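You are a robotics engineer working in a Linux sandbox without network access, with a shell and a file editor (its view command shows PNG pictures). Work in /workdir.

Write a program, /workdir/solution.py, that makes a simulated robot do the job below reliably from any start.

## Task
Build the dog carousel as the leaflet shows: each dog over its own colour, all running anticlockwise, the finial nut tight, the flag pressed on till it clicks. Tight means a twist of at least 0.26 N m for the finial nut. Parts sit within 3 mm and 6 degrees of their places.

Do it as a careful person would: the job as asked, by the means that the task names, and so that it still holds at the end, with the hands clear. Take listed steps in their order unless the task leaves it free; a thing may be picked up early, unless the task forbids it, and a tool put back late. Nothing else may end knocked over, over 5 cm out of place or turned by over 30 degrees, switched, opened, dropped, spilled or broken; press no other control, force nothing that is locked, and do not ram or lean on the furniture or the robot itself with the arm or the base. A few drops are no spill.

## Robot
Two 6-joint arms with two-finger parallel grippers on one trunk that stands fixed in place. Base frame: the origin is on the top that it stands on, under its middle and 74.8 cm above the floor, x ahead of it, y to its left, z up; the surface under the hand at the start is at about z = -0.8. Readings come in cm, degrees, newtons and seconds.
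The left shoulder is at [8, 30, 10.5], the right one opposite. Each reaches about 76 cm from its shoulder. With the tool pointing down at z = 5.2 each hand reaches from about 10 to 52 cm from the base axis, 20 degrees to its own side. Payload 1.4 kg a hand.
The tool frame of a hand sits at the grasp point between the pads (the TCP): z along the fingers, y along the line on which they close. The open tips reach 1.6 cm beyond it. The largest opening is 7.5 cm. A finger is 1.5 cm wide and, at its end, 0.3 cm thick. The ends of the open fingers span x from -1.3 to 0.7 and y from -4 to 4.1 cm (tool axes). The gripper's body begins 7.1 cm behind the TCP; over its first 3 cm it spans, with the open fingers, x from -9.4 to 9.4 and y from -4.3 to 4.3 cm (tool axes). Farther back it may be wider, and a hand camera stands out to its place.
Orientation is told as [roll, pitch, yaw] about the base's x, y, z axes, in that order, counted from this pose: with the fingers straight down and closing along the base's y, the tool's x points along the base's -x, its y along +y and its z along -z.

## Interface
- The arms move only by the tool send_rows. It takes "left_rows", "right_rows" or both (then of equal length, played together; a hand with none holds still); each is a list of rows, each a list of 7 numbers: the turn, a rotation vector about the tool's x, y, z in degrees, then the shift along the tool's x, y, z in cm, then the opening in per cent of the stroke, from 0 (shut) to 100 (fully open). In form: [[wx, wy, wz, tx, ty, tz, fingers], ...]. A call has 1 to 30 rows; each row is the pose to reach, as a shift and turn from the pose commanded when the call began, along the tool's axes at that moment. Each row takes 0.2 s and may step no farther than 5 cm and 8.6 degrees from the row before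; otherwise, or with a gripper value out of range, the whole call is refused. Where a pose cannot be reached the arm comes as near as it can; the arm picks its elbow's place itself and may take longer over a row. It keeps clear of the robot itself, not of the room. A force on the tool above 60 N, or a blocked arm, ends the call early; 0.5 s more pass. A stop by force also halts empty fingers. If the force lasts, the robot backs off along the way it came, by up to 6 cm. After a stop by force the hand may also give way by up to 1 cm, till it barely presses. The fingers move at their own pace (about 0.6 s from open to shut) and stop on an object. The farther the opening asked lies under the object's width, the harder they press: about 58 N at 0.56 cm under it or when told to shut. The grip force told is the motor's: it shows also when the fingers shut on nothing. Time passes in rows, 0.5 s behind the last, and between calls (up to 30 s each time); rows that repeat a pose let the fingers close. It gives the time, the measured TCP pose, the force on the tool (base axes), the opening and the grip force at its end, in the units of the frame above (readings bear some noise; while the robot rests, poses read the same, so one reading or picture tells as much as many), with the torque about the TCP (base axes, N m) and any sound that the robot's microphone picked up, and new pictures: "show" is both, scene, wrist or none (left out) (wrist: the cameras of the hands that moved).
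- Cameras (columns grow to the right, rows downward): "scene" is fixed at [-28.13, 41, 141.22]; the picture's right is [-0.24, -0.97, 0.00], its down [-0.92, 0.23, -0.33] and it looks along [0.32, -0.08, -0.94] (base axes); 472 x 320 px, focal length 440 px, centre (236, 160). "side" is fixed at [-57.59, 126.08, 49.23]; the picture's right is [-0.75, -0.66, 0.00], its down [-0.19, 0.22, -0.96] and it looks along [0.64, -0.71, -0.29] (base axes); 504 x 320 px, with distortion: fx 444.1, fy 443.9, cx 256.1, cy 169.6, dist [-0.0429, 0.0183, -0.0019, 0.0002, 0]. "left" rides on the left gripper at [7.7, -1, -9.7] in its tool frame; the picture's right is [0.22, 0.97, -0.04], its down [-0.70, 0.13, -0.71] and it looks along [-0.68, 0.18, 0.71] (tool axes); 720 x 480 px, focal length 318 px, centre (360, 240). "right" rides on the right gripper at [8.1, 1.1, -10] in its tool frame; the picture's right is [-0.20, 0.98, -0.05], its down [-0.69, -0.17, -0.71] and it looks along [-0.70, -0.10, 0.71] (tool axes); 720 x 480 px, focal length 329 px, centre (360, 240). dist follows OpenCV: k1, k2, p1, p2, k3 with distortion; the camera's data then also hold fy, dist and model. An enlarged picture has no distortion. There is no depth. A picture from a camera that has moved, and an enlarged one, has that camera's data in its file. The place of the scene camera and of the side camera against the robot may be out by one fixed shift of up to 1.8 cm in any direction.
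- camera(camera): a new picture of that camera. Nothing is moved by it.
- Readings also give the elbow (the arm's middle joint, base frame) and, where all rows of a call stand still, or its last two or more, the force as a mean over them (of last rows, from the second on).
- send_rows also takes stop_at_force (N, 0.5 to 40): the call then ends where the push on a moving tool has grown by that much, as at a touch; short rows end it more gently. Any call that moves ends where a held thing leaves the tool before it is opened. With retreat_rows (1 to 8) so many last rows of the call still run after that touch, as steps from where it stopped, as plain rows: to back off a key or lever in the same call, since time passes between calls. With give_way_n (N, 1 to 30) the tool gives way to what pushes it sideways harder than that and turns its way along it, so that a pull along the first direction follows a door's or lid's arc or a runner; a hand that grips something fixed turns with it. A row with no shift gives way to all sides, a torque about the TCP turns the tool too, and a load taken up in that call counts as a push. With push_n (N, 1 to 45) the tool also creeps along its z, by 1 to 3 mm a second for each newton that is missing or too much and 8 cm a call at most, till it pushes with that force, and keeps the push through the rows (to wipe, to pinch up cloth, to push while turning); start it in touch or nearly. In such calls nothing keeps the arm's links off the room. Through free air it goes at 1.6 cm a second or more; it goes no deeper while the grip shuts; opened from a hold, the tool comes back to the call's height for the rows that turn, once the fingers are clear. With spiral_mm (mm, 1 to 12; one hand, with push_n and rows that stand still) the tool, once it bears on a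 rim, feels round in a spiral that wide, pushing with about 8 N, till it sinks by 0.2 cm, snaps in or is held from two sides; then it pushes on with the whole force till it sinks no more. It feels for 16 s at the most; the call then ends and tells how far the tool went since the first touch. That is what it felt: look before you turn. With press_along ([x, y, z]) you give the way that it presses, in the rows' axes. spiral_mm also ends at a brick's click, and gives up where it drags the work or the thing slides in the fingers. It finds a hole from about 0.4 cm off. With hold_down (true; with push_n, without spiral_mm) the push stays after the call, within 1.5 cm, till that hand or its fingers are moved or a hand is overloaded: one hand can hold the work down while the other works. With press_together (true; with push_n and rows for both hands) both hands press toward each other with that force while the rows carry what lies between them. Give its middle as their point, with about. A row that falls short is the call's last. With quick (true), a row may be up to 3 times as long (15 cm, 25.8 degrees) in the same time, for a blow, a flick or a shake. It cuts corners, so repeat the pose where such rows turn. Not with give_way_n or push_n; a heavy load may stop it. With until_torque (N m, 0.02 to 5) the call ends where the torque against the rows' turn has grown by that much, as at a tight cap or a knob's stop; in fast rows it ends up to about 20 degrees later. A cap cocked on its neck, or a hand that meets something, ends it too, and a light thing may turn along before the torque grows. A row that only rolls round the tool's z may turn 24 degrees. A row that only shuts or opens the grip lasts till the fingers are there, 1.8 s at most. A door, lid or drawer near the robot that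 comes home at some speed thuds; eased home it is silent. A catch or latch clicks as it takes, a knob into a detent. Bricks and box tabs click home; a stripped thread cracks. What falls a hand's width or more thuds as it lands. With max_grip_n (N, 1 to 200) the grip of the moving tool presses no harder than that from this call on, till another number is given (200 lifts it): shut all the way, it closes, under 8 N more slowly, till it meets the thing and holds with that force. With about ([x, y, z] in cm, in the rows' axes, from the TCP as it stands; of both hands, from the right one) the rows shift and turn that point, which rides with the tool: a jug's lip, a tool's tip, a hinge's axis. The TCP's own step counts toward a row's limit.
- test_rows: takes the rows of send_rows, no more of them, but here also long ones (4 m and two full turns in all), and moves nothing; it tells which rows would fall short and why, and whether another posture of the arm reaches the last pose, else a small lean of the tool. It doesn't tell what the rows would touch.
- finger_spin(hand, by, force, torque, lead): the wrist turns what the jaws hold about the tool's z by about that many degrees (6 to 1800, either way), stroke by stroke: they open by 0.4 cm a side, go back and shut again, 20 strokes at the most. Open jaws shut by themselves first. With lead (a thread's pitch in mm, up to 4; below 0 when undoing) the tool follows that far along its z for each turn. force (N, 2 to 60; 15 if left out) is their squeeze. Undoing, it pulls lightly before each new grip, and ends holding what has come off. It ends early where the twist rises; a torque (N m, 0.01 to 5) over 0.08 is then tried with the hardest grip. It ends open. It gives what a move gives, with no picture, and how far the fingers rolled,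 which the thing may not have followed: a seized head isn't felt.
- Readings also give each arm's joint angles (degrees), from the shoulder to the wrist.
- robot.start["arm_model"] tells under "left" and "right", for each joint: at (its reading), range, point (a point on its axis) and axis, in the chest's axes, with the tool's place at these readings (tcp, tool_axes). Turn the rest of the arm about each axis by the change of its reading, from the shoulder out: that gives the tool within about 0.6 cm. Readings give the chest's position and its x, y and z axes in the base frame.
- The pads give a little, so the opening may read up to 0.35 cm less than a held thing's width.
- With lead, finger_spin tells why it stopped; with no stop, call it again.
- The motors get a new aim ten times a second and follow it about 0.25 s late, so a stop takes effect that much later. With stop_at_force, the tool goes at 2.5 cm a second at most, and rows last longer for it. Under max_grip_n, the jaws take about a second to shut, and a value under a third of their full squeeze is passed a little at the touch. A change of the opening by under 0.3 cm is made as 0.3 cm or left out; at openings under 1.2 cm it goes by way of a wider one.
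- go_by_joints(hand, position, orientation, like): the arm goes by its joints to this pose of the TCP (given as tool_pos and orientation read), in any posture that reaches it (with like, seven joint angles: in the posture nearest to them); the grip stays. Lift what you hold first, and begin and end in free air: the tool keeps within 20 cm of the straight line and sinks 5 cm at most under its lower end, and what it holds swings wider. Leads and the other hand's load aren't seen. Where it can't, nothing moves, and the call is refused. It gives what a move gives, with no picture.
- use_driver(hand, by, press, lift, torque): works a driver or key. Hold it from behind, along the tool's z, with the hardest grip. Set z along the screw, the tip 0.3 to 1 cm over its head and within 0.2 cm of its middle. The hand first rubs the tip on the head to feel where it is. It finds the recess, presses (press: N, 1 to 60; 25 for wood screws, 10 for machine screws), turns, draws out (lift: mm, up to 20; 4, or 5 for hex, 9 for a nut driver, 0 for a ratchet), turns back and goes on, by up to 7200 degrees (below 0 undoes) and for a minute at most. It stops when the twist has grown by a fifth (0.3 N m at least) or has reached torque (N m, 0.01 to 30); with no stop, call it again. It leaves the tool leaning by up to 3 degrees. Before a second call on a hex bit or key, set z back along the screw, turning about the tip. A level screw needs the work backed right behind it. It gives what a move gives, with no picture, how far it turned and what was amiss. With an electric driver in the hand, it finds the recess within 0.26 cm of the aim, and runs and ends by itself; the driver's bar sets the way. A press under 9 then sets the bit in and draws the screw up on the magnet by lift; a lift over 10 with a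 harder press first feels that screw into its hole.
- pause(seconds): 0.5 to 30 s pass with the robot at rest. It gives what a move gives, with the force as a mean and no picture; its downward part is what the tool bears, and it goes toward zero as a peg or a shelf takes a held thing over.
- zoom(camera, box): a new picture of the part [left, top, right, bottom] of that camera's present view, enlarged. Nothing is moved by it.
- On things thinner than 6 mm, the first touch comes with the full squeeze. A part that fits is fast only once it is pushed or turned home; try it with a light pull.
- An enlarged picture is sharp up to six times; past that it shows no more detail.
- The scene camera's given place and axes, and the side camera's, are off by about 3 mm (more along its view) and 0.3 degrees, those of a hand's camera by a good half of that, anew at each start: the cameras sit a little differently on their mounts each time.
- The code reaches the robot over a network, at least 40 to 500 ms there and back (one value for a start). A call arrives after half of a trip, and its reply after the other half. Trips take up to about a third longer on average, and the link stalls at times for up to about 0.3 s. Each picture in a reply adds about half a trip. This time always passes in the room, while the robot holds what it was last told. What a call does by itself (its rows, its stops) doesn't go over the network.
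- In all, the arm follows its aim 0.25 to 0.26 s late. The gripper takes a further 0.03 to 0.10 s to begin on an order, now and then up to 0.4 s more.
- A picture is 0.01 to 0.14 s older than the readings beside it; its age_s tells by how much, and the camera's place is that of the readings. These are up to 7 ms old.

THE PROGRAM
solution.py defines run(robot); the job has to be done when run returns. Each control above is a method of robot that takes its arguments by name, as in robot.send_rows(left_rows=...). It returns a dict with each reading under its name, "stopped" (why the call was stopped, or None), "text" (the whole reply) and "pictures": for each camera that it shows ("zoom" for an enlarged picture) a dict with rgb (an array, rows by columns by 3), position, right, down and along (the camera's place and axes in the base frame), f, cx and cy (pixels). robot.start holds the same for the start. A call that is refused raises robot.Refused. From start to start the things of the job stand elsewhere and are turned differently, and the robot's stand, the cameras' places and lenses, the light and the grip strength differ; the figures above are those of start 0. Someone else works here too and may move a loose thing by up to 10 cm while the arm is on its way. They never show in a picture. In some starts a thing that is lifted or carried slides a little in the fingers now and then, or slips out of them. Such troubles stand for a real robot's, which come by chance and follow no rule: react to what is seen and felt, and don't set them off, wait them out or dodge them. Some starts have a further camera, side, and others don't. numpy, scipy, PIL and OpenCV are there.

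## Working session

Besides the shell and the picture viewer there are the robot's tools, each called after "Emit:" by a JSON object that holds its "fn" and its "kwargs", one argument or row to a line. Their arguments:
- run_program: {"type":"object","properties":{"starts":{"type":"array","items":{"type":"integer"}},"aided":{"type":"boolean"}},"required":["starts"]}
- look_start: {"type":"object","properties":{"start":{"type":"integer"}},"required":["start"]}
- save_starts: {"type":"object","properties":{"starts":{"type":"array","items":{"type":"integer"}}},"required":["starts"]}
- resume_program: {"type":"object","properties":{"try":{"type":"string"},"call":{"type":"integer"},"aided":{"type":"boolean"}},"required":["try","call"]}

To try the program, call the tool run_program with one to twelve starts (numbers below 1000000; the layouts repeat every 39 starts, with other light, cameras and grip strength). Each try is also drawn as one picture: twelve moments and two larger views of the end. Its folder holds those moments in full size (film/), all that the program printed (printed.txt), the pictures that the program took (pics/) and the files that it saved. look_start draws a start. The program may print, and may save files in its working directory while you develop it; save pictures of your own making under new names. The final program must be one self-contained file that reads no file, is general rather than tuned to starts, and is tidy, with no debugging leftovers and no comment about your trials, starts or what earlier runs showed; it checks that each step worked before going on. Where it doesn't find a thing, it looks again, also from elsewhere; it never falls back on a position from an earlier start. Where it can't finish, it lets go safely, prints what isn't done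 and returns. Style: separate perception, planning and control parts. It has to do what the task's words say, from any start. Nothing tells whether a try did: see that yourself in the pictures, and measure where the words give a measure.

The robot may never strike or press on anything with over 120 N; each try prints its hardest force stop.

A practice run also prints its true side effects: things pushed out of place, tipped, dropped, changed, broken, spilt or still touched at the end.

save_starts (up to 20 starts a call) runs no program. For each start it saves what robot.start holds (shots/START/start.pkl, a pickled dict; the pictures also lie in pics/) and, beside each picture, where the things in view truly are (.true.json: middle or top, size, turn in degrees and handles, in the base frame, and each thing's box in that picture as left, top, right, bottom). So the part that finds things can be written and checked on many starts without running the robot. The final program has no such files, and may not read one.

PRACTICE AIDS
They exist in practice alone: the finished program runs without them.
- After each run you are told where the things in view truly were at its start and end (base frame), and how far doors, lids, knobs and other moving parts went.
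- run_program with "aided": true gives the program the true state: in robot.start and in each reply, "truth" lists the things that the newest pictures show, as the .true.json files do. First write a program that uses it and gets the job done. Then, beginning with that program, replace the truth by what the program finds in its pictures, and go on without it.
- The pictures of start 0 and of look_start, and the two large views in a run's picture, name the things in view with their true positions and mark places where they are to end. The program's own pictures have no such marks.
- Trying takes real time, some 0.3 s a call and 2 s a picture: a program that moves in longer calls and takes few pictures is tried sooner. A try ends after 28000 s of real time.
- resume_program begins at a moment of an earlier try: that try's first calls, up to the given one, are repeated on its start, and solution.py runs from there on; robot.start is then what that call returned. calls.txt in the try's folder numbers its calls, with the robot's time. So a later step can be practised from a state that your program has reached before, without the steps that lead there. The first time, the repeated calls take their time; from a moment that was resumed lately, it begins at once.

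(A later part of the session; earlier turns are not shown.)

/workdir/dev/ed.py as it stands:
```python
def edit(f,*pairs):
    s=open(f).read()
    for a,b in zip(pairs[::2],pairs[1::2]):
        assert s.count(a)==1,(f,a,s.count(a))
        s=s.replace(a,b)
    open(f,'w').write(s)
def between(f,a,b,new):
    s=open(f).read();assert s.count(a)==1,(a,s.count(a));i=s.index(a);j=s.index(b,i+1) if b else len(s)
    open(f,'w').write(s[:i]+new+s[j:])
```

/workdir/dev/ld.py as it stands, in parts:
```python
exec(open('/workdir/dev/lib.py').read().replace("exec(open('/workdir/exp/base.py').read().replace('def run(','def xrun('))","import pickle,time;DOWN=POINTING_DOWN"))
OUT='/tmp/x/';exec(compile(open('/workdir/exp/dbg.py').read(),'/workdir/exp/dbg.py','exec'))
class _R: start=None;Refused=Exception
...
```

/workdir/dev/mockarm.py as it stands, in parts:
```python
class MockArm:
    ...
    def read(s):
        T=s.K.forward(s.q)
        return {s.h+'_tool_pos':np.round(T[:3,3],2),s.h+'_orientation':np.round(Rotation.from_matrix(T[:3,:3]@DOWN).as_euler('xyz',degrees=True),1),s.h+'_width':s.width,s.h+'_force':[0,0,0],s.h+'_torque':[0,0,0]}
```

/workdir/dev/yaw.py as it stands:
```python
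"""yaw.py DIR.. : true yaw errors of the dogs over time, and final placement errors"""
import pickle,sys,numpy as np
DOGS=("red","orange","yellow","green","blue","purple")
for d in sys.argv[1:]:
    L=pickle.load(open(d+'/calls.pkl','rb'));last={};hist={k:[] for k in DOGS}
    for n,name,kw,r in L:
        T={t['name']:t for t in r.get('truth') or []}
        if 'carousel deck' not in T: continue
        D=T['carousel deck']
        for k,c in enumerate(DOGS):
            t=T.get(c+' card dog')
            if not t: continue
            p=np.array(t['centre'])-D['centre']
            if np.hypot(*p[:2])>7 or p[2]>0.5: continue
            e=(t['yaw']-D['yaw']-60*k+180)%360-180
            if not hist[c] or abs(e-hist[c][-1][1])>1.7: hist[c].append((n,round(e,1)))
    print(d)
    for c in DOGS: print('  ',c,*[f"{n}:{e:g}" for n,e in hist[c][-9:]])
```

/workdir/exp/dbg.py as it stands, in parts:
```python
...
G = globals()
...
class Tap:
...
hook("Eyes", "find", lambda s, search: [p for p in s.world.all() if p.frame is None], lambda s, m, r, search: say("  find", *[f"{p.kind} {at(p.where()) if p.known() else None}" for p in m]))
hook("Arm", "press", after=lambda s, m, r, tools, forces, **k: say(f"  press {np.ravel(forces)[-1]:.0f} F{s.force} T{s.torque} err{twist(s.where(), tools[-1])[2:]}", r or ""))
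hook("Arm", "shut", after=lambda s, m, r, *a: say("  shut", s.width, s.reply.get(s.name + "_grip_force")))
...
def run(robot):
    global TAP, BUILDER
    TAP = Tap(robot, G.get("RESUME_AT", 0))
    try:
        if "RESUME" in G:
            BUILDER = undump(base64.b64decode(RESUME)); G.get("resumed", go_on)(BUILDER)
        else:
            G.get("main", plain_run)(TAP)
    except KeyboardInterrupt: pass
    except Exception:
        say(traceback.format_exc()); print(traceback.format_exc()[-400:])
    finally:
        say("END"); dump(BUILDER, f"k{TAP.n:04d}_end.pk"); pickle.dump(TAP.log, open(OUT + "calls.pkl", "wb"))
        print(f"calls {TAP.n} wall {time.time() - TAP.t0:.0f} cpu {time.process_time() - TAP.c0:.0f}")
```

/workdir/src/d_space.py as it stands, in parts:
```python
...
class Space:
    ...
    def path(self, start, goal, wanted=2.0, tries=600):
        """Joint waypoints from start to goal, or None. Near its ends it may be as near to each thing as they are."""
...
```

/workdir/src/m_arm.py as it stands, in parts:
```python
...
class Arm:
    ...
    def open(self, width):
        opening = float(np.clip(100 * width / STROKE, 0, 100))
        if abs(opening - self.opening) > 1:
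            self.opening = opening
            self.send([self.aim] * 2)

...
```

```bash
cd /workdir && ls -la --time-style=full-iso runs/032_start20/log.txt runs/032_start20/calls.txt runs/032_start20/printed.txt runs/032_start20/solution.py; ls runs/032_start20/pics | tail -3; cat src/c_fit.py
```

```text
-rw-r--r-- 1 agent agent   1354 1970-01-01 00:00:00.000000000 +0000 runs/032_start20/calls.txt
-rw-r--r-- 1 agent agent   2683 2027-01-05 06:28:14.218514888 +0000 runs/032_start20/log.txt
-rw-r--r-- 1 agent agent      0 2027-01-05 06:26:03.044702992 +0000 runs/032_start20/printed.txt
-rw-r--r-- 1 agent agent 162849 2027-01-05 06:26:02.622756970 +0000 runs/032_start20/solution.py
090_right.png
092_right.json
092_right.png


# ======================================================================================
# Perception: fitting the shapes to pictures
# ======================================================================================

def hue_of(rgb):
    """Hue (degrees), saturation and value of colours."""
    r, g, b = rgb[..., 0], rgb[..., 1], rgb[..., 2]
    value = np.maximum(np.maximum(r, g), b)
    saturation = (value - np.minimum(np.minimum(r, g), b)) / (value + 6.0)
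    return np.degrees(np.arctan2(0.866 * (g - b), r - (g + b) / 2)), saturation, value


def ramp(x, zero, one):
    return np.clip((x - zero) / (one - zero), 0.0, 1.0)


class Palette:
    """One camera's colour balance, and the colour of the table top under it."""

    def __init__(self, gain=(1, 1, 1), table=None):
        self.gain, self.table = np.float32(gain) / np.float32(np.mean(gain)), table

    @classmethod
    def from_whites(cls, rgb):
        rgb = np.float32(rgb).reshape(-1, 3)
        rgb = rgb[rgb.max(1) < 250]
        return cls(1 / np.median(rgb[rgb.min(1) >= np.percentile(rgb.min(1), 92)], 0))

    def bare(self, hue, saturation):
        """How much (0 to 1) colours look like the table top."""
        if self.table is None:
            return 0 * hue
        own_hue, own, _ = hue_of(self.table)
        return np.exp(-((wrap(hue - own_hue) * own / 3.0) ** 2 + ((saturation - own) / 0.1) ** 2) ** 2)

    def likeness(self, paint, hue, saturation, value, dull=1.0):
        """How well (0 to 1) colours suit a paint.

        value is 1 at the picture's usual brightness; dull is 0 where they are too bright for the table.
        """
        name = list(PAINTS)[paint]
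        own_hue, tolerance, own = PAINTS[name]
        if name == "stripes":
            return np.maximum(*(self.likeness(PAINT[p], hue, saturation, value) for p in ("red", "cream")))
        if name == "dark":
            return ramp(value, 0.8, 0.35)
        if not tolerance:
            like = ramp(saturation, own + 0.28, own + 0.12) * ramp(value, 0.25, 0.5 if name == "steel" else 0.75)
        else:
            like = np.exp(-(wrap(hue - own_hue) / tolerance) ** 2) * ramp(value, 0.05, 0.2)
            like = like * ramp(saturation, 0.45 * own, 0.82 * own)
        if name == "wood":
            return like * ramp(saturation, own + 0.3, own + 0.15) * (1 - 0.5 * self.bare(hue, saturation))
        return like * (1 - 0.85 * dull * self.bare(hue, saturation))


class Picture:
    """A picture with its camera. frame is where the camera is believed to be; links tell how that may be off."""

    def __init__(self, data, palette, frame=None, links=(), screen=None):
        self.rgb = np.asarray(data["rgb"], np.float32) * palette.gain
        self.f, self.centre = float(data["f"]), np.array([data["cx"], data["cy"]], float) - 0.5
        self.frame = self.told(data) if frame is None else frame
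        self.palette, self.links = palette, list(links)
        self.screen = None if screen is None else np.column_stack([place(inverse(self.frame), screen[:, :3]), screen[:, 3]])
        self.size = np.array(self.rgb.shape[1::-1])
        self.level = max(float(np.percentile(self.rgb[::8, ::8].max(-1), 70)), 40.0)

    @staticmethod
    def told(data):
        axes = np.stack([data["right"], data["down"], data["along"]], 1)
        return pose(data["position"], Rotation.from_matrix(axes).as_matrix())

    def now(self):
        return moved(self.frame, self.links)

    def rest(self, links):
        """Takes the fitted pose for the believed one, with new links."""
        self.frame, self.links = self.now(), links

    def hides(self, points):
        return screened(np.zeros(3), place(inverse(self.now()), points), self.screen)

    def project(self, points):
        local = place(inverse(self.now()), points)
        return self.centre + self.f * local[..., :2] / np.maximum(local[..., 2:], 0.1), local[..., 2]

    def rays(self, pixels):
        flat = (np.asarray(pixels, float) - self.centre) / self.f
        return np.concatenate([flat, np.ones(flat.shape[:-1] + (1,))], -1) @ self.now()[:3, :3].T

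    def on_level(self, pixels, z):
        eye, rays = self.now()[:3, 3], self.rays(pixels)
        return eye + rays * (z - eye[2]) / np.minimum(rays[..., 2:], -1e-3)

    def shows(self, pixels, border=3):
        return ((pixels >= border) & (pixels <= self.size - 1 - border)).all(-1)

    def colours(self, rgb):
        hue, saturation, value = hue_of(rgb)
        return hue, saturation, value / self.level

    def sample(self, pixels):
        pixels = pixels.astype(np.float32)
        return cv2.remap(self.rgb, pixels[..., 0], pixels[..., 1], cv2.INTER_LINEAR, borderMode=cv2.BORDER_REPLICATE)


def screened(eye, points, spheres):
    """Which points are hidden from eye by the spheres (rows of x, y, z, radius)."""
    if spheres is None or not len(points):
        return np.zeros(len(points), bool)
    far = np.linalg.norm(points - eye, axis=1, keepdims=True)
    centres = spheres[:, :3] - eye
    along = (points - eye) / far @ centres.T
    return (((centres ** 2).sum(1) - along ** 2 < spheres[:, 3] ** 2) & (along > 2.5) & (along < far)).any(1)


def covered(picture, spheres):
    """Mask of the pixels that spheres cover."""
    width, height = picture.size
    grid = np.stack(np.meshgrid(np.linspace(0, width, 120), np.linspace(0, height, 80)), -1).reshape(-1, 2)
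    eye = picture.now()[:3, 3]
    mask = screened(eye, eye + 500 * picture.rays(grid), spheres).reshape(80, 120)
    return cv2.resize(np.float32(mask), (width, height)) > 0.3


class Link:
    """An unknown small motion (turn about a pivot, shift, growth) with a Gaussian prior: spread @ N(0, 1)."""

    def __init__(self, pivot, spread):
        spread = np.asarray(spread, float)
        spread = np.diag(spread) if spread.ndim == 1 else spread
        spread = np.vstack([spread, np.zeros((7 - len(spread), spread.shape[1]))])
        self.pivot, self.spread = np.array(pivot, float), spread[:, np.abs(spread).sum(0) > 0]
        self.state = np.zeros(self.spread.shape[1])

    @classmethod
    def along(cls, frame, spread):
        """A link whose spread is told in the axes of a frame."""
        return cls(frame[:3, 3], np.kron(np.eye(2), frame[:3, :3]) * spread)

    def value(self):
        return self.spread @ self.state

    def motion(self):
        v = self.value()
        return shifted(turned_about(np.eye(4), self.pivot, v[:3]), v[3:6])

    def effect(self, points):
        """Derivative of the points' places by the state."""
        arm = points - self.pivot - self.value()[3:6]
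        return (np.cross(np.radians(self.spread[:3].T), arm[:, None]).transpose(0, 2, 1) + self.spread[3:6]
                + arm[:, :, None] * self.spread[6])


def moved(frame, links):
    for link in reversed(links):
        frame = link.motion() @ frame
    return frame


class Figure:
    """A part as it is expected in pictures. One that is not fitted only hides what lies behind it."""

    def __init__(self, kind, frame, scale, links=(), fitted=True):
        self.kind, self.frame, self.scale, self.links, self.fitted = kind, frame, scale, list(links), fitted
        self.expected = self.found = self.merit = 0

    def now(self):
        return moved(self.frame, self.links)

    def size(self):
        return self.scale * (1 + sum(link.value()[6] for link in self.links))

    def support(self):
        """The share of its expected edges that the last fit found."""
        return self.found / max(self.expected, 8)

    def surfaces(self, eye):
        frame, size = self.now(), self.size()
        local = place(inverse(frame), eye) / size
        return [(surface, offset, local - offset, frame, size) for surface, offset in SHAPES[self.kind]]


def cast(figures, eye, rays):
    """Depth, paint and figure index of what each ray meets first."""
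    depth, paint, owner = np.full(len(rays), np.inf), np.full(len(rays), NOTHING), np.full(len(rays), -1)
    directions = unit(rays)
    for index, figure in enumerate(figures):
        for surface, offset, local, frame, size in figure.surfaces(eye):
            middle = place(frame, (surface.middle + offset) * size) - eye
            near = np.flatnonzero(middle @ middle - (directions @ middle) ** 2 < (surface.bound * size) ** 2)
            if len(near):
                t, colour = surface.hit(local, rays[near] @ frame[:3, :3] / size)
                closer = t < depth[near]
                depth[near[closer]], paint[near[closer]], owner[near[closer]] = t[closer], colour[closer], index
    return depth, paint, owner


class Edges:
    """The visible borders between different paints that the figures should show in a picture."""

    def __init__(self, picture, figures):
        self.picture, self.figures = picture, figures
        eye = picture.now()[:3, 3]
        local, tangents, owner = [], [], []
        for index, figure in enumerate(figures):
            for surface, offset, own_eye, frame, _ in figure.surfaces(eye) if figure.fitted else []:
                step = np.clip(6 * norm(own_eye - surface.middle) / picture.f, 0.06 + surface.bound / 100, 0.35)
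                points, along = surface.edges(own_eye, step)
                local.append(points + offset)
                tangents.append(along @ frame[:3, :3].T)
                owner.append(np.full(len(points), index))
        self.local, self.owner, tangents = np.vstack(local), np.concatenate(owner), np.vstack(tangents)
        points = self.points()
        pixels, depth = picture.project(points)
        keep = np.flatnonzero(picture.shows(pixels) & (depth > 2))
        keep = keep[~picture.hides(points[keep])]
        along = unit(picture.project(points[keep] + 0.01 * tangents[keep])[0] - pixels[keep])
        normal = along[:, ::-1] * [1, -1]
        apart = np.maximum(1.3, 0.03 * picture.f / depth[keep])[:, None]
        (d0, p0, o0), (d1, p1, o1) = (cast(figures, eye, picture.rays(pixels[keep] + s * apart * normal)) for s in (-1, 1))
        front = np.maximum(*(cast(figures, eye, picture.rays(pixels[keep] + s * apart * normal))[0] for s in (-0.4, 0.4)))
        good = (p0 != p1) & (front > depth[keep] - 0.05) & ((o0 == self.owner[keep]) | (o1 == self.owner[keep]))
        self.local, self.owner = self.local[keep[good]], self.owner[keep[good]]
        self.normal, self.paints = normal[good], np.stack([p0, p1], 1)[good]

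    def points(self):
        out = np.zeros_like(self.local)
        for index in np.unique(self.owner):
            figure = self.figures[index]
            out[self.owner == index] = place(figure.now(), self.local[self.owner == index] * figure.size())
        return out

    def linearised(self, links):
        """Pixels of the edge points, their depths, and the pixels' derivatives by all states."""
        points = self.points()
        pixels, depth = self.picture.project(points)
        blocks = []
        for link in links:
            sign = np.array([link in f.links for f in self.figures], float)[self.owner] - (link in self.picture.links)
            blocks.append(link.effect(points) * sign[:, None, None])
        motion = self.picture.now()[:3, :3].T @ np.concatenate(blocks, 2)
        lean = (pixels - self.picture.centre)[:, :, None]
        return pixels, depth, (self.picture.f * motion[:, :2] - lean * motion[:, 2:]) / depth[:, None, None]

    def contrast(self, candidates, blur):
        """For sets of edge pixels, how well the paints on both sides of the edges suit the picture."""
        shrink = max(1.0, blur / 1.5)
        small = cv2.resize(self.picture.rgb, None, fx=1 / shrink, fy=1 / shrink, interpolation=cv2.INTER_AREA)
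        colours = self.picture.colours(small)
        maps = np.zeros((len(PAINT) + 1,) + small.shape[:2], np.float32)
        for paint in np.unique(self.paints[self.paints != NOTHING]):
            like = self.picture.palette.likeness(paint, *colours).astype(np.float32)
            maps[paint] = cv2.GaussianBlur(like, (0, 0), 0.7 * blur / shrink)
        pick, pixels = candidates
        total = 0.0
        for sign in (-1, 1):
            at = ((pixels + sign * blur * self.normal[pick] + 0.5) / shrink).astype(int)
            x, y = np.clip(at[..., 0], 0, small.shape[1] - 1), np.clip(at[..., 1], 0, small.shape[0] - 1)
            total = total + sign * (maps[self.paints[pick, 1], y, x] - maps[self.paints[pick, 0], y, x])
        return total.mean(-1)

    def search(self, pixels, reach):
        """Offset along its normal, and strength (0 to 1), of the best border near each edge pixel."""
        span = int(reach) + 4
        offsets = np.arange(-span, span + 1)
        line = pixels[:, None] + offsets[:, None] * self.normal[:, None]
        side = (self.normal[:, ::-1] * [1, -1])[:, None]
        rgb = sum(self.picture.sample(line + k * side) for k in (-1.5, 0, 1.5)) / 3
        smooth = ndimage.gaussian_filter1d(rgb, 0.7, axis=1)
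        change = smooth[:, 4:-2] - smooth[:, 2:-4]
        change = change - 0.5 * change.mean(-1, keepdims=True)
        slope = np.linalg.norm(change, axis=-1)
        colours = self.picture.colours(smooth)
        like = np.zeros((2,) + rgb.shape[:2])
        for k, paint in itertools.product((0, 1), np.unique(self.paints[self.paints != NOTHING])):
            rows = self.paints[:, k] == paint
            like[k, rows] = self.picture.palette.likeness(paint, *(c[rows] for c in colours))
        before = np.where(self.paints[:, :1] == NOTHING, 1 - 0.6 * like[1], like[0])[:, :-6]
        after = np.where(self.paints[:, 1:] == NOTHING, 1 - 0.6 * like[0], like[1])[:, 6:]
        strength = slope ** 2 / (slope ** 2 + (0.05 * self.picture.level) ** 2) * np.sqrt(before * after + 0.003)
        peak = (slope[:, 1:-1] >= slope[:, :-2]) & (slope[:, 1:-1] >= slope[:, 2:])
        score = strength[:, 1:-1] * peak * slope[:, 1:-1] ** 0.3 * np.exp(-0.7 * (offsets[4:-4] / reach) ** 2)
        rows, best = np.arange(len(pixels)), score.argmax(1) + 1
        left, top, right = (slope[rows, best + k] for k in (-1, 0, 1))
        fraction = np.clip(0.5 * (right - left) / np.maximum(2 * top - left - right, 1e-6), -0.5, 0.5)
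        return offsets[best + 3] + fraction, strength[rows, best] * peak[rows, best - 1]


class Fit:
    """Moves links until the figures' edges lie on those in the pictures."""

    def __init__(self, pictures, figures):
        self.pictures, self.figures = pictures, figures
        self.links = list({id(k): k for item in pictures + figures for k in item.links}.values())
        self.cuts = np.cumsum([len(link.state) for link in self.links])
        self.information = np.zeros((self.cuts[-1],) * 2)

    def state(self):
        return np.concatenate([link.state for link in self.links])

    def set_state(self, state):
        for link, part in zip(self.links, np.split(state, self.cuts[:-1])):
            link.state = part.copy()

    def edges(self):
        return [e for e in (Edges(p, self.figures) for p in self.pictures) if len(e.owner) >= 4]

    def explore(self, rounds=5, count=1200, widest=1.0):
        """Random search within the priors, from coarse to fine, for where the colours agree."""
        random = np.random.default_rng(0)
        root = widest * np.eye(self.cuts[-1])
        for _ in range(rounds):
            state, views = self.state(), self.edges()
            steps = np.vstack([0 * state, random.normal(size=(count, len(state))) @ root.T])
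            score, scatter = -0.002 * ((state + steps) ** 2).sum(1), 0.0
            for edges in views:
                pixels, _, slope = edges.linearised(self.links)
                pick = random.permutation(len(pixels))[:200]
                shifts = (slope[pick] @ steps.T).transpose(2, 0, 1)
                scatter = max(scatter, shifts.std())
                blur = float(np.clip(0.3 * shifts.std(), 1.5, max(0.25 * pixels.std(0).max(), 1.5)))
                score = score + edges.contrast((pick, pixels[pick] + shifts), blur) / len(views)
            best = steps[np.argsort(-score)[:30]]
            self.set_state(state + best[0])
            if scatter < 3.0:
                break
            away = best - best[0]
            root = np.linalg.cholesky(0.5 * away.T @ away / len(best) + 0.02 * root @ root.T)
        return self

    def refine(self, reaches=(8, 5, 3, 2.5)):
        """Robust least squares on the distances to the borders found near the expected edges."""
        for reach in reaches:
            views, start = self.edges(), self.state()
            for figure in self.figures:
                figure.expected = figure.found = 0
            if not views:
                break
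            rows, misses, weights, slack, noise = [], [], [], [], []
            for edges in views:
                pixels, depth, slope = edges.linearised(self.links)
                fine = np.hypot(1.0, 0.015 * edges.picture.f / depth)
                miss, strength = edges.search(pixels, reach * float(np.median(fine)))
                rows.append((edges.normal[:, :, None] * slope).sum(1))
                misses.append(miss)
                weights.append(strength)
                slack.append(fine)
                noise.append(0.35 * fine * max(1.0, math.sqrt(strength.sum() / 40)))
            rows, miss, strength, slack, noise = (np.concatenate(x) for x in (rows, misses, weights, slack, noise))
            step = 0 * start
            for width in np.geomspace(0.8 * reach, max(0.2 * reach, 0.6), 6):
                left = (miss - rows @ step) / slack
                weight = strength / (1 + (left / width) ** 2) ** 2 / noise ** 2
                self.information = rows.T @ (weight[:, None] * rows)
                step = np.linalg.solve(self.information + np.eye(len(start)), rows.T @ (weight * miss) - start)
            self.set_state(start + step)
            agree = (np.abs(miss - rows @ step) < 1.3 * slack) & (strength > 0.2)
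            owner = np.concatenate([edges.owner for edges in views])
            for index, figure in enumerate(self.figures):
                figure.expected, figure.found = int((owner == index).sum()), int(agree[owner == index].sum())
        return self


def support_of(figures):
    return sum(figure.found for figure in figures) / max(sum(figure.expected for figure in figures), 8)


def sliding(kind, frame, scale, angle, distance):
    """The freedom of a thing to slide and turn on the table."""
    pivot = place(frame, middle_of(kind) * scale)
    return Link(pivot, [0, 0, 0 if is_round(kind, frame) else angle, distance, distance, 0])
```

```bash
cd /workdir && python3 -c "import cv2;print(cv2.__version__)"; free -m; python3 - <<'E'
import sys; sys.path.insert(0,'dev')
from ed import *
s=open('exp/dbg.py').read()
s=s.replace('lambda s, m, r, tools, forces, **k:','lambda s, m, r, tools, forces, *a, **k:')
s=s.replace('''    TAP = Tap(robot, G.get("RESUME_AT", 0))
''','''    TAP = Tap(robot, G.get("RESUME_AT", 0))
    import faulthandler, resource; faulthandler.enable(TAP.f)
''')
s=s.replace('''cpu {time.process_time() - TAP.c0:.0f}")''','''cpu {time.process_time() - TAP.c0:.0f} MB {resource.getrusage(resource.RUSAGE_SELF).ru_maxrss // 1024}")''')
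open('exp/dbg.py','w').write(s)
E
for s in 0 2 7 15 16 18 19; do echo "== $s"; grep -A14 'ADVANCE flag deck' runs/032_start$s/log.txt | grep -E 'press|heard|lower' | cut -c1-150; done
```

```text
4.12.0
               total        used        free      shared  buff/cache   available
Mem:            3983         402        2866          13         969        3580
Swap:              0           0           0
== 0
[1813 3998s c368]   > send_rows heard: snap
[1822 4018s c368]   lower 16 calls, short 0.11 F[ 0.2 -0.2  1.4]
[1823 4022s c368]   press 8 F[-3.1 -1.4  3.5] T[ 0.03 -0.12  0.08] err[ 0.04 -0.08  0.02 -0.15] 
== 2
[1704 3495s c396]   lower 7 calls, short 0.28 F[-3.4  4.6 -3.4]
[1705 3500s c396]   press 8 F[-0.9  0.1  7. ] T[-0.06 -0.04 -0.01] err[-0.21 -0.16 -0.04 -0.23] 
== 7
[1577 3889s c349]   lower 8 calls, short 0.17 F[-0.1 -1.4 -0.8]
[1578 3894s c349]   press 8 F[-0.1  1.2  7. ] T[ 0.16 -0.13 -0.04] err[ 0.06  0.09 -0.12 -0.2 ] 
== 15
[1659 3196s c342]   lower 11 calls, short 0.22 F[2.1 1.8 2.9]
[1660 3201s c342]   press 8 F[2.5 2.6 9.9] T[-0.01 -0.09  0.02] err[ 0.1  -0.03 -0.07 -0.18] 
== 16
[1491 3360s c315]   lower 10 calls, short 0.26 F[-0.9  0.9  0.4]
[1492 3364s c315]   press 8 F[ 3.4 -0.1  9.2] T[0.   0.02 0.  ] err[ 0.21 -0.08  0.09 -0.14] 
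== 18
[1533 3529s c353]   lower 8 calls, short 0.31 F[-0.2 -0.2  5.7]
[1534 3535s c353]   press 8 F[-0.6 -1.6  5. ] T[ 0.09 -0.17  0.03] err[ 0.06 -0.1  -0.   -0.19] 
== 19
[1688 3823s c393]   lower 11 calls, short 0.19 F[-0.1 -1.6  3. ]
[1689 3828s c393]   press 8 F[-3.5  0.5  4.3] T[ 0.06 -0.19  0.06] err[ 0.05 -0.07  0.01 -0.11] 
```

```bash
cd /workdir && dev/lg runs/032_start12 . 190 | awk '/ADVANCE flag deck/{f=1} f' | head -90
```

```text
1554 == ADVANCE flag deck
1554 plan flag [37.54 -1.51 18.95]y127t0.4 left w0.6 lean35 q[45. 17. 67. 61. 94. 7.] drop0.0 c0.8 
1559 watcher (array([6., -13., 108., 51., 53., -21.]), array([-12.75, -25.7 , .63]))
1561 _refit deck .57 n1131 g1 p2 d[. . -1.11 -.02 .22 .] hand[-.04 -.03 .12]
1561 inspect flag .81 n182 g1 p2 d[.3 -.11 -2.17 . -.01 -.01] seat[-47.11 .13]
1567 _refit deck .62 n1245 g1 p2 d[. . .19 .06 .03 .] hand[-.13 -.03 .06]
1567 inspect flag .79 n177 g1 p2 d[-.41 .09 .36 -. -.01 .] seat[-46.75 .13]
1593 lower 18 calls, short .05 F[-4.1 4.3 -4.]
1594 > send_rows heard: snap
1594 press 8 F[.3 .4 7.1] T[.09 .06 -.03] err[-.34 -.28 .09 -.39] 
1595 press 0 F[-1.5 2.5 -1.3] T[-.08 -.05 .] err[-.06 .06 -.07 .21] 
1597 == ADVANCE trim
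1601 _refit deck .41 n1398 g1 p1 d[. . .97 .01 -.03 .] hand[-. .01 .11]
1604 _refit deck .53 n1100 g1 p1 d[. . -1.85 -.08 -.27 .] hand[.02 .07 .02]
1607 _refit deck .39 n890 g1 p1 d[. . 1.26 -.03 .13 .] hand[.01 -.03 .02]
1610 _refit deck .47 n314 g1 p1 d[. . -.88 -.04 .04 .] hand[.01 -.01 -.11]
1615 _refit deck .43 n1272 g1 p1 d[. . -.75 .09 -.06 .] hand[-.02 .02 .04]
1618 _refit deck .43 n1194 g1 p1 d[. . 1.26 .05 .11 .] hand[-.01 -.03 .18]
1618 inspect red .67 n193 g3 p3 d[2.16 -.4 12.64 .05 .11 -.02] seat[2.95 -.03]
1618 inspect orange .19 n211 g3 p3 d[.55 .39 -9.63 -.14 .14 -.01] seat[-3.99 -.02]
1618 inspect orange .19 n211 g17 p3 d[.55 .39 -9.63 -.14 .14 -.01] seat[-3.99 -.02]
1618 inspect yellow .01 n154 g3 p3 d[.06 -.42 1.15 -.03 -. .02] seat[.14 .]
1618 inspect yellow .01 n154 g17 p3 d[.06 -.42 1.15 -.03 -. .02] seat[.14 .]
1618 inspect green .00 n184 g3 p3 d[.1 -.34 2.68 -.03 . .01] seat[18.38 -.01]
1618 inspect green .00 n184 g17 p3 d[.1 -.34 2.68 -.03 . .01] seat[18.38 -.01]
1618 inspect blue .00 n91 g3 p3 d[.36 .6 -.75 .04 -.02 -.09] seat[-1.45 -.13]
1618 inspect blue .00 n91 g17 p3 d[.36 .6 -.75 .04 -.02 -.09] seat[-1.45 -.13]
1618 inspect purple .00 n158 g3 p3 d[-.46 -.06 -3.64 -.01 .06 .01] seat[-3.77 -.02]
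1618 inspect purple .00 n158 g17 p3 d[-.46 -.06 -3.64 -.01 .06 .01] seat[-3.77 -.02]
1618 audit red 3.0 orange 5.6 yellow -1.0 green 15.7 blue -.7 purple -.1
1618 plan orange [34.27 -5.52 3.89]y-33t2.1 left w0.0 lean65 q[70. 14. 134. -26. 125. -39.] drop0.0 c0.9 PUSH [.08 .12 .]
1621 watcher (array([2., -12., 107., 66., 61., -24.]), array([-13.57, -24.63, 17.04]))
1623 _refit deck .46 n1879 g1 p2 d[. . .77 -.07 -.03 .] hand[-.06 .07 -.12]
1623 inspect orange .44 n116 g1 p2 d[-.06 .04 -9.73 -.13 .12 -.04] seat[-4.09 -.05]
1628 _refit deck .47 n2186 g1 p2 d[. . -.53 .05 .03 .] hand[-.09 .02 -.07]
1628 inspect orange .33 n88 g1 p2 d[.42 .45 -.66 -.02 . .03] seat[-4.75 -.02]
1628 !! TROUBLE the orange dog is not where it was
1630 plan orange [34.13 -5.41 3.85]y-43t2.0 right w0.0 lean35 q[23. -2. 132. 18. 71. 86.] drop0.0 c0.4 PUSH [.09 .1 .]
1637 watcher (array([-3., 2., 93., 73., 44., -81.]), array([-. , 40.21, 14.38]))
1639 _refit deck .54 n1760 g1 p2 d[. . -.2 -.09 -.11 .] hand[-.02 -.1 .14]
1639 inspect orange .60 n70 g1 p2 d[.24 .66 .26 -.02 .05 .02] seat[-3.84 -.03]
1644 _refit deck .53 n1770 g1 p2 d[. . .03 -. -.06 .] hand[-.04 -.06 .12]
1644 inspect orange .49 n98 g1 p2 d[.31 .1 -.32 -.02 .01 .01] seat[-4.15 -.03]
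1651 _refit deck .52 n1742 g1 p2 d[. . .09 -. .01 .] hand[-.03 -.08 .12]
1651 inspect orange .48 n89 g1 p2 d[.15 -.13 -.22 -. -. .01] seat[-4.36 -.02]
1655 _refit deck .51 n1748 g1 p2 d[. . -.18 -.01 .01 .] hand[-.03 -.09 .11]
1655 inspect orange .45 n94 g1 p2 d[-.65 .05 1.61 .04 .04 .] seat[-2.77 -.01]
1659 _refit deck .52 n1760 g1 p2 d[. . -.04 . -. .] hand[-.03 -.08 .04]
1659 inspect orange .48 n95 g1 p2 d[-.28 .12 .21 . -.01 -.] seat[-2.56 -.01]
1663 _refit deck .52 n1753 g1 p2 d[. . .08 -.02 .01 .] hand[.01 -.1 .09]
1663 inspect orange .47 n89 g1 p2 d[-.07 .06 .01 -.01 .01 -.] seat[-2.55 -.02]
1667 _refit deck .52 n1743 g1 p2 d[. . .04 .01 . .] hand[-.03 -.1 .07]
1667 inspect orange .42 n88 g1 p2 d[-.19 .12 .58 . .01 -.01] seat[-1.97 -.02]
1670 _refit deck .51 n1748 g1 p2 d[. . -.02 . -.01 .] hand[-.04 -.08 .08]
1670 inspect orange .47 n88 g1 p2 d[-.13 .02 .12 -. -. .] seat[-1.86 -.02]
1673 _refit deck .51 n1743 g1 p2 d[. . .03 .01 . .] hand[-.04 -.08 .09]
1673 inspect orange .41 n87 g1 p2 d[.01 . -.26 -. . -.] seat[-2.12 -.02]
1677 _refit deck .51 n1740 g1 p2 d[. . .03 -. . .] hand[-.03 -.08 .05]
1677 inspect orange .47 n90 g1 p2 d[-.24 .01 2.64 .02 .03 .] seat[.52 -.02]
1685 _refit deck .39 n997 g1 p1 d[. . -.65 .18 -.17 .] hand[-.05 .04 -.05]
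1688 _refit deck .40 n1402 g1 p1 d[. . .37 -.01 .25 .] hand[. -.06 .12]
1691 _refit deck .45 n703 g1 p1 d[. . -.31 -.05 -.15 .] hand[.01 .04 .04]
1695 _refit deck .47 n310 g1 p1 d[. . -. -.12 .15 .] hand[.03 -.04 .05]
1699 _refit deck .45 n1310 g1 p1 d[. . .27 .09 -.03 .] hand[-.02 .01 .02]
1702 _refit deck .45 n987 g1 p1 d[. . 1.59 .02 .07 .] hand[-.01 -.02 .11]
1702 inspect red .57 n219 g3 p3 d[.41 -.1 -1.06 .05 .15 -.01] seat[1.9 -.05]
1702 inspect orange .27 n204 g3 p3 d[.1 .24 -1.51 -.11 .05 .01] seat[-.99 -.01]
1702 inspect orange .27 n204 g17 p3 d[.1 .24 -1.51 -.11 .05 .01] seat[-.99 -.01]
1702 inspect yellow .01 n143 g3 p3 d[-.3 -.39 8.04 -.01 .04 .02] seat[7.03 -.]
1702 inspect yellow .01 n143 g17 p3 d[-.3 -.39 8.04 -.01 .04 .02] seat[7.03 -.]
1702 inspect green .00 n73 g3 p3 d[-.24 .12 -2.39 .03 .02 -.] seat[13.31 -.02]
1702 inspect green .00 n73 g17 p3 d[-.24 .12 -2.39 .03 .02 -.] seat[13.31 -.02]
1702 inspect blue .00 n117 g3 p3 d[.48 -.05 -2.74 -.03 -.07 .04] seat[-3.45 .01]
1702 inspect blue .00 n117 g17 p3 d[.48 -.05 -2.74 -.03 -.07 .04] seat[-3.45 .01]
1702 inspect purple .00 n219 g3 p3 d[-.04 .53 1.84 .05 -.01 .06] seat[1.7 .04]
1702 inspect purple .00 n219 g17 p3 d[-.04 .53 1.84 .05 -.01 .06] seat[1.7 .04]
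1702 audit red 1.9 orange .5 yellow -1.0 green 15.7 blue -.7 purple -.1
1706 END
```

```bash
cd /workdir && dev/lg runs/032_start16 . 150 | awk '/ADVANCE trim/{f=1} /ADVANCE ceiling/{f=0} f' | head -50; python3 dev/yaw.py runs/032_start16 | cut -c1-250
```

```text
899 == ADVANCE trim
903 _refit deck .71 n1241 g1 p1 d[. . -.98 .17 -.07 .] hand[-.04 .02 .2]
906 _refit deck .72 n1113 g1 p1 d[. . .42 -.16 -.12 .] hand[.04 .03 -.04]
909 _refit deck .55 n907 g1 p1 d[. . -.13 .08 .11 .] hand[-.02 -.03 -.01]
912 _refit deck .58 n1405 g1 p1 d[. . .26 .05 -.09 .] hand[-.01 .02 .12]
915 _refit deck .52 n1455 g1 p1 d[. . -.32 -.11 -.11 .] hand[.03 .03 .19]
918 _refit deck .69 n1007 g1 p1 d[. . -. -.01 .16 .] hand[. -.04 .05]
918 inspect red .86 n226 g3 p3 d[. -.04 -.9 -.01 .01 -.01] seat[-10.4 -.01]
918 inspect orange .85 n207 g3 p3 d[-.05 1.13 .26 .01 .04 -.03] seat[9.05 -.04]
918 inspect yellow .88 n180 g3 p3 d[-.39 -.44 -.87 -.04 -.02 .02] seat[-1.11 .02]
918 inspect green .79 n48 g3 p3 d[-.63 .07 -1.3 -.01 -.11 .02] seat[10.92 -.01]
918 inspect blue .88 n161 g3 p3 d[-.63 -.51 -1.01 .06 -.07 .01] seat[-.61 -.03]
918 inspect purple .81 n191 g3 p3 d[-.04 -.57 .15 . .01 .01] seat[7.79 -.02]
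918 audit red -10.4 orange 9.1 yellow -1.1 green 10.9 blue -.6 purple 7.8
runs/032_start16
   red 843:-9
   orange 792:7 798:10
   yellow 739:1
   green 683:12
   blue 607:1
   purple
```

```bash
cd /workdir && dev/lg runs/032_start13 'TROUBLE|LOSE|ADVANCE|  >|plan ' 170 | awk '/TROUBLE|LOSE|>/{if(p)print p; print; p=""; next} /plan/{p=$0}'
```

```text
88 plan foot [27.21 27.18 .4]y0 left w5.0 lean22 q[14. -10. 139. 44. 108. 70.] drop10.9 c1.9 
159 > send_rows heard: thud
231 plan pole [23.81 57.45 .9]y79 left w0.7 lean16 q[-57. 6. 100. 58. 89. 5.] drop0.0 c0.8 
259 !! TROUBLE the pole has shifted in the fingers
261 plan pole [40.28 52.78 4.25]y57t0.8 left w0.7 lean17 q[-57. 6. 100. 57. 90. 5.] drop0.0 c0.3 
345 !! TROUBLE the pole has shifted in the fingers
347 plan pole [40.13 52.86 5.37]y101t1.7 left w0.7 lean17 q[-57. 6. 100. 57. 90. 5.] drop0.0 c0.9 
514 !! TROUBLE the pole does not go into its place
516 plan pole [41.67 52.83 5.19]y-18t2.7 left w0.7 lean17 q[-57. 6. 100. 57. 90. 5.] drop0.0 c2.0 
647 !! TROUBLE the pole has shifted in the fingers
1118 plan orange [17.82 20.83 .4]y-124 left w1.2 lean22 q[25. -21. 146. 58. 65. -101.] drop2.1 c2.8 
1142 !! TROUBLE the orange dog is not seen over its place
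1567 plan nut [13.38 39.7 .4]y0 left w2.8 lean28 q[-30. -26. 150. 64. 113. 105.] drop0.0 c3.0 
1576 > send_rows left hand out of reach, approached as far as the arm can: row 2 (row 2: the arm would meet the robot's body; short by .6 cm and .0 degrees)
1577 !! TROUBLE the left arm was stopped
1579 plan nut [12.99 40.03 .4]y0 left w2.8 lean22 q[-41. -26. 150. 64. 107. 108.] drop0.0 c4.6 
1586 > send_rows left hand out of reach, approached as far as the arm can: row 2 (row 2: the arm would meet the robot's body; short by .6 cm and .0 degrees)
1587 !! TROUBLE the left arm was stopped
1589 plan nut [13.08 40. .4]y0 left w2.8 lean22 q[-65. -31. 152. 60. 65. -97.] drop0.0 c4.9 
1595 > send_rows left hand out of reach, approached as far as the arm can: row 3 (row 3: the arm would meet the robot's body; short by .3 cm and .0 degrees)
1596 !! TROUBLE the left arm was stopped
1598 plan nut [13.11 39.86 .4]y0 left w2.8 lean28 q[-31. -27. 151. 64. 114. 104.] drop0.0 c5.6 
1608 > send_rows left hand out of reach, approached as far as the arm can: row 2 (row 2: the arm would meet the robot's body; short by .3 cm and .0 degrees)
1609 !! TROUBLE the left arm was stopped
1611 plan nut [12.99 39.96 .4]y0 left w2.8 lean22 q[-65. -31. 152. 61. 65. -98.] drop0.0 c6.6 
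1619 > send_rows left hand out of reach, approached as far as the arm can: row 1 (row 1: the arm would meet the robot's body; short by .8 cm and 1.0 degrees)
1620 !! TROUBLE the left arm was stopped
1622 plan nut [13.18 39.98 .4]y0 left w2.8 lean28 q[-31. -27. 151. 63. 114. 103.] drop0.0 c6.8 
1634 > send_rows left hand out of reach, approached as far as the arm can: row 1 (row 1: the arm would meet the robot's body; short by .4 cm and .0 degrees)
1635 !! TROUBLE the left arm was stopped
1637 plan nut [13.01 39.99 .4]y0 left w2.8 lean22 q[-41. -26. 150. 64. 107. 109.] drop0.0 c7.7 
1648 > send_rows left hand out of reach, approached as far as the arm can: row 1 (row 1: the arm would meet the robot's body; short by .5 cm and .0 degrees)
1649 !! TROUBLE the left arm was stopped
```

```bash
cd /workdir && cat src/d_space.py
```

```text
# ======================================================================================
# Planning: free space
# ======================================================================================

STROKE = 7.5
FINGER_END = 1.6
ARM_GAP = 4.0
POINTING_DOWN = np.diag([-1.0, 1.0, -1.0])


class Block:
    """An obstacle: a box with half sizes, or a cylinder about its z axis."""

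    def __init__(self, frame, half, cylinder=False):
        self.frame, self.half = frame, np.asarray(half, float)
        self.corner = self.half[0] if cylinder else 0.0
        self.extent = np.abs(frame[:3, :3]) @ self.half

    @classmethod
    def post(cls, frame, radius, bottom, top):
        return cls(frame @ pose([0, 0, (bottom + top) / 2]), [radius, radius, (top - bottom) / 2], True)

    def distance(self, points):
        p = np.abs((points - self.frame[:3, 3]) @ self.frame[:3, :3]) - self.half
        x, y, z = p[..., 0] + self.corner, p[..., 1] + self.corner, p[..., 2]
        flat = np.hypot(np.maximum(x, 0), np.maximum(y, 0)) + np.minimum(np.maximum(x, y), 0) - self.corner
        return np.hypot(np.maximum(flat, 0), np.maximum(z, 0)) + np.minimum(np.maximum(flat, z), 0)

    def spheres(self):
        """Rows of x, y, z and radius along its outside."""
        radius = self.half.min()
        inner, step = self.half - radius, max(1.4 * radius, 0.8)
        x, y, z = (np.linspace(-h, h, int(math.ceil(2 * h / step)) + 1) for h in inner)
        flat = itertools.product(x, y)
        if self.corner:
            flat = [inner[0] * heading(a)[:2] for a in np.linspace(0, 360, int(4 * inner[0]) + 1, endpoint=False)]
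        return np.insert(place(self.frame, [[*p, h] for p in flat for h in z]), 3, radius, axis=1)


@functools.cache
def solids(kind, scale):
    """Blocks that stand in for a part, in its own frame."""
    cone = [(np.interp(z + 0.15, [0, HUB_BOTTOM], [ROOF_RADIUS, HUB_RADIUS]), z, z + 0.5) for z in np.arange(0, 3, 0.5)]
    posts = {
        "deck": [(DECK_RADIUS, 0, DECK_TOP), (MAST_RADIUS, DECK_TOP, MAST_TOP)],
        "foot": [(FOOT_RADIUS, 0, FOOT_HEIGHT)],
        "column": [(COLUMN_RADIUS, 0, COLUMN_HEIGHT)],
        "pole": [(POLE_RADIUS, 0, POLE_LENGTH), (BEAD_RADIUS, BEAD_BOTTOM, BEAD_TOP)],
        "ceiling": [(CEILING_RADIUS, 0, CEILING_TOP), (KNOB_RADIUS, CEILING_TOP, KNOB_TOP)],
        "roof": cone + [(HUB_RADIUS, 3, HUB_TOP)],
        "nut": [(NUT_RADIUS, 0, NUT_SIDE), (PEG_RADIUS, NUT_SIDE, NUT_TOP)],
        "flag": [(CAP_RADIUS, 0, CAP_HEIGHT), (STAFF_RADIUS, CAP_HEIGHT, FLAG_TOP)],
    }
    boxes = {
        "rack": [((0, 0, RACK_TOP / 2), (*RACK_HALF, RACK_TOP / 2))],
        "flag": [((1.2, 0, 3.45), (1.1, 0.1, 0.35))],
        **dict.fromkeys(DOGS, [((-0.05, 0, 1.02), (1.7, DOG_HALF, 1.02)), ((1.8, 0, 2.5), (0.8, DOG_HALF, 0.5)),
                               ((-2.0, 0, 2.25), (0.27, DOG_HALF, 0.42))]),
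    }
    return ([Block.post(np.eye(4), *(scale * np.array(post))) for post in posts.get(kind, [])]
            + [Block(pose(scale * np.array(middle)), scale * np.array(half)) for middle, half in boxes.get(kind, [])])


def blocks_of(kind, frame, scale):
    return [Block(frame @ block.frame, block.half, block.corner > 0) for block in solids(kind, scale)]


def spheres_of(kind, frame, scale):
    return np.vstack([block.spheres() for block in blocks_of(kind, frame, scale)])


class Clutter:
    """Unknown low things on the table, from a mask of what is not bare in a plan view."""

    def __init__(self, plan, mask, table):
        self.plan = plan
        self.apart = ndimage.distance_transform_edt(~mask) * plan.cell
        self.top = table + np.minimum(2.5 + 2 * plan.cell * ndimage.distance_transform_edt(mask), 8.0)
        self.extent = np.array([*(np.array(mask.shape) * plan.cell / 2), 4.0])
        self.frame = pose(np.append(plan.low, table) + self.extent)

    def distance(self, points):
        cells = np.clip(((points[..., :2] - self.plan.low) / self.plan.cell + 0.5).astype(int), 0,
                        np.array(self.plan.shape) - 1)
        x, y = cells[..., 0], cells[..., 1]
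        return np.hypot(self.apart[x, y], np.maximum(points[..., 2] - self.top[x, y], 0))


def finger_section(z):
    """Back edge, front edge (tool x) and thickness of a finger at a place along the tool's z."""
    back = np.interp(z, [-5.8, -4.6, -4.2, -3.3, FINGER_END], [-9.1, -9.1, -7.2, -5.2, -0.75])
    front = np.interp(z, [-5.8, FINGER_END], [0.9, 0.5])
    thickness = np.interp(z, [-5.0, -4.0, -2.0, 0.0, FINGER_END], [2.9, 2.1, 1.1, 0.5, 0.28])
    return back, front, thickness


def hand_spheres(camera):
    """Rows of x, y, z, radius and side (which finger it rides on) that fill the hand."""
    rows = []
    z = FINGER_END - 0.15
    while z > -5.0:
        back, front, thickness = finger_section(z)
        radius = thickness / 2
        step = max(0.5, 1.3 * radius)
        for x in np.linspace(back + radius, front - radius, int((front - back - thickness) / step) + 2):
            rows += [[x, side * radius, z, radius, side] for side in (-1, 1)]
        z -= step
    rows += [[x, side * 2.1, -5.3, 0.8, side] for x in np.linspace(-8.4, 0.2, 7) for side in (-1, 1)]
    rows += [[x, y, -6.7, 1.15, 0] for x in np.linspace(-8.4, -0.2, 6) for y in np.linspace(-3.2, 3.2, 5)]
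    rows += [[-4.4, 0, z, 3.0, 0] for z in (-9.5, -12, -14.5, -17)] + [[-7.8, 0, -8.8, 1.8, 0]]
    eye = np.asarray(camera) + 0.8 * unit(camera)
    rows += [[*p, 0.55, 0] for p in np.linspace([-1.2, 0, -11.3], eye, 10)[:-1]] + [[*eye, 1.7, 0]]
    return np.array(rows, float)


class Body:
    """Spheres that cover one arm, grown a little with their distance from the tool point."""

    def __init__(self, kinematics, camera):
        self.kinematics = kinematics
        self.hand = hand_spheres(camera)
        growth = 0.03 * np.maximum(np.linalg.norm(self.hand[:, :3], axis=1) - 2.0, 0.0)
        self.hand[:, 3] += growth
        self.hand[:, 1] += growth * self.hand[:, 4]

    def spheres(self, joints, width, load=None):
        """Centres (poses x spheres x 3) and radii; load holds rows of x, y, z, radius in the tool."""
        tools, points = self.kinematics.chain(joints)
        local = self.hand[:, :4].copy()
        local[:, 1] += self.hand[:, 4] * width / 2
        if load is not None:
            local = np.vstack([local, load])
        centres = [local[:, :3] @ tools[:, :3, :3].transpose(0, 2, 1) + tools[:, None, :3, 3]]
        shoulder, elbow, wrist, middle = points.transpose(1, 0, 2)
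        motor = np.cross(unit(middle - wrist), unit(np.cross(UP, shoulder - self.kinematics.base)))
        links = [(middle + 5.5 * motor, 4.2), (wrist, 4.8), ((wrist + middle) / 2, 4.5), (elbow, 6.0)]
        links += [(elbow + s * (wrist - elbow), 4.0) for s in (0.2, 0.35, 0.5, 0.65, 0.8)]
        links += [(shoulder + s * (elbow - shoulder), 4.2) for s in (0.55, 0.7, 0.85)]
        centres.append(np.stack([c for c, _ in links], 1))
        return np.concatenate(centres, 1), np.concatenate([local[:, 3], [r for _, r in links]])

    def root(self, joints):
        """Rows of x, y, z and radius that cover the stand and the upper arm."""
        shoulder, elbow = self.kinematics.chain(joints)[1][0, :2]
        return np.insert([shoulder - 5 * UP, *np.linspace(shoulder, elbow, 7)], 3, [5.5, 5.5] + [4.2] * 6, axis=1)

    def balls(self, joints, width, margin=0.0):
        """The spheres of one posture as rows of x, y, z and radius."""
        (centres,), radii = self.spheres(joints, width)
        return np.column_stack([centres, radii + margin])

    def blocks(self, joints):
        """The arm as an obstacle to the other one."""
        balls = np.vstack([self.balls(joints, 0.0)[-13:], self.root(joints)[2:4]]) + [0, 0, 0, ARM_GAP]
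        hand = Block(self.kinematics.forward(joints) @ pose([-4.3, 0, -8]), np.array([5.2, 5.5, 9.6]) + ARM_GAP)
        return [Block.post(pose(centre), radius, -radius, radius) for *centre, radius in balls] + [hand]


class Space:
    """Clearances and paths of one arm, with a given opening and load, among obstacles."""

    def __init__(self, body, blocks, floor, width, load=None):
        self.body, self.blocks, self.floor, self.width, self.load = body, blocks, floor, width, load
        self.kinematics = body.kinematics

    def gaps(self, joints, cap):
        """For each posture, the distances from the floor, from the arm itself and from each obstacle."""
        joints = np.atleast_2d(joints)
        centres, radii = self.body.spheres(joints, self.width, self.load)
        low, high = (centres - radii[:, None]).min(1), (centres + radii[:, None]).max(1)
        out = np.full((len(joints), len(self.blocks) + 2), cap)
        out[:, 0], out[:, 1] = low[:, 2] - self.floor, self._from_itself(joints, centres[:, :-12], radii[:-12])
        for column, block in enumerate(self.blocks, 2):
            middle = block.frame[:3, 3]
            near = np.flatnonzero((np.maximum(low - middle, middle - high) - block.extent).max(1) < cap)
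            if len(near):
                out[near, column] = (block.distance(centres[near]) - radii).min(1)
        return np.minimum(out, cap)

    def clearance(self, joints, cap=4.0):
        return self.gaps(joints, cap).min(1)

    def _from_itself(self, joints, centres, radii):
        """How well the hand keeps off the upper arm, and the wrist off the axis about which the arm swings."""
        points = self.kinematics.chain(joints)[1] - self.kinematics.base
        offset, along = centres - self.kinematics.base - points[:, :1], unit(points[:, 1:2] - points[:, :1])
        reach = np.clip((offset * along).sum(-1, keepdims=True), 0.0, self.kinematics.UPPER)
        ahead = (points[:, 3, :2] * unit(points[:, 0, :2])).sum(1)
        return np.minimum((np.linalg.norm(offset - reach * along, axis=-1) - radii).min(1), ahead) - 4.5

    def tool_clearance(self, tools, cap=4.0):
        """Clearance of tool poses; poses out of reach get a large negative value."""
        joints, margin = self.kinematics.solve(tools)
        out = np.full(len(joints), -9.0)
        if (margin > 0).any():
            out[margin > 0] = self.clearance(joints[margin > 0], cap)
        return out

    def path(self, start, goal, wanted=2.0, tries=600):
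        """Joint waypoints from start to goal, or None. Near its ends it may be as near to each thing as they are."""
        ends = np.array([start, goal])
        tight = self.gaps(ends, wanted + 0.15) - 0.15

        def free(a, b):
            steps = np.linspace(a, b, int(np.abs(b - a).max() / 1.5) + 2)
            away = np.abs(steps[:, None] - ends).max(-1, keepdims=True)
            need = np.minimum((tight + 0.12 * np.maximum(away - 3.0, 0.0)).min(1), wanted)
            return bool((self.gaps(steps, wanted + 0.1) >= need).all())

        if free(start, goal):
            return [start, goal]
        for lift in (10, 20, 35, 50):
            for first, second in ((1, 1), (0, 1), (1, 0)):
                route = [start, self._raised(start, lift * first), self._raised(goal, lift * second), goal]
                if all(free(a, b) for a, b in zip(route, route[1:])):
                    return self._shortened(route, free)
        route = self._grown(start, goal, free, tries)
        return self._shortened(route, free) if route else None

    def _raised(self, joints, lift):
        limits = self.kinematics.limits
        return np.clip(joints + lift * np.array([0, -0.7, 0.0, 0.3, 0, 0]), limits[:, 0] + 3, limits[:, 1] - 3)

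    def _grown(self, start, goal, free, tries):
        random = np.random.default_rng(0)
        low = np.minimum(np.minimum(start, goal), [min(start[0], goal[0]) - 25, -50, 40, -10, 45, -100])
        high = np.maximum(np.maximum(start, goal), [max(start[0], goal[0]) + 25, 30, 140, 86, 135, 100])
        low, high = np.maximum(low, self.kinematics.limits[:, 0]), np.minimum(high, self.kinematics.limits[:, 1])
        trees = [[[start]], [[goal]]]
        for attempt in range(tries):
            own, other = trees[attempt % 2], trees[1 - attempt % 2]
            target = random.uniform(low, high)
            branch = min(own, key=lambda b: norm(b[-1] - target))
            step = target - branch[-1]
            new = branch[-1] + step * min(1.0, random.uniform(8, 50) / norm(step))
            if not free(branch[-1], new):
                continue
            own.append(branch + [new])
            mate = min(other, key=lambda b: norm(b[-1] - new))
            if free(new, mate[-1]):
                route = own[-1] + mate[::-1]
                return route[::-1] if attempt % 2 else route
        return None

    @staticmethod
    def _shortened(route, free):
        out, at = [route[0]], 0
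        while at < len(route) - 1:
            at = next(k for k in range(len(route) - 1, at, -1) if k == at + 1 or free(route[at], route[k]))
            out.append(route[at])
        return out
```

```bash
cd /workdir && dev/lg runs/032_start16 . 150 | awk '/ADVANCE purple/{f=1} /ADVANCE trim/{f=0} f' | grep -E 'purple|shut|lower'; grep -h "robot's body\|meet" runs/*/log.txt | sed -E 's/^\[[^]]*\] +//; s/row [0-9]+//g; s/short by.*//' | sort | uniq -c; grep -l "robot's body" runs/*/log.txt
```

```text
852 == ADVANCE purple 
852 plan purple [16.05 11.22 .4]y104 left w1.1 lean10 q[61. -8. 136. 45. 88. -15.] drop2.7 c2.6 
857 _refit purple .96 n67 g1 p1 d[. . .13 -.08 -.12 .] hand[.02 .03 -.28]
860 _refit purple .93 n71 g1 p1 d[. . -.07 -.06 -.02 .] hand[.01 . -.18]
865 shut 1.12 24.2
871 measure purple .77 n116 g2 p2 d[.13 -.75 -.26 .16 .05 -.13] deck 201/266[.7 -.02 .05] pole 318/375 hand[-.13 .08 .15]
874 measure purple .76 n122 g1 p2 d[-. -.06 -.05 .02 .01 -.02] deck 199/253[. .01 -.] pole 313/371 hand[-.15 .12 .2]
886 lower 11 calls, short -.03 F[4.1 -.5 1.6]
895 lower 9 calls, short -.03 F[-.1 .3 1.8]
899 inspect purple .58 n83 g1 p2 d[.11 .41 7.58 .09 .08 -.02] seat[7.64 -.02]
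899 == ADVANCE purple deck
      1 > send_rows left hand out of reach, approached as far as the arm can:  (: the arm would meet the other arm; 
     35 > send_rows left hand out of reach, approached as far as the arm can:  (: the arm would meet the robot's body; 
      5 > send_rows right hand out of reach, approached as far as the arm can:  (: the arm would meet the other arm; 
     11 > send_rows right hand out of reach, approached as far as the arm can:  (: the arm would meet the robot's body; 
runs/020_start9/log.txt
runs/026_start9/log.txt
runs/030_start1/log.txt
runs/030_start2/log.txt
runs/031_start13/log.txt
runs/032_start13/log.txt
```

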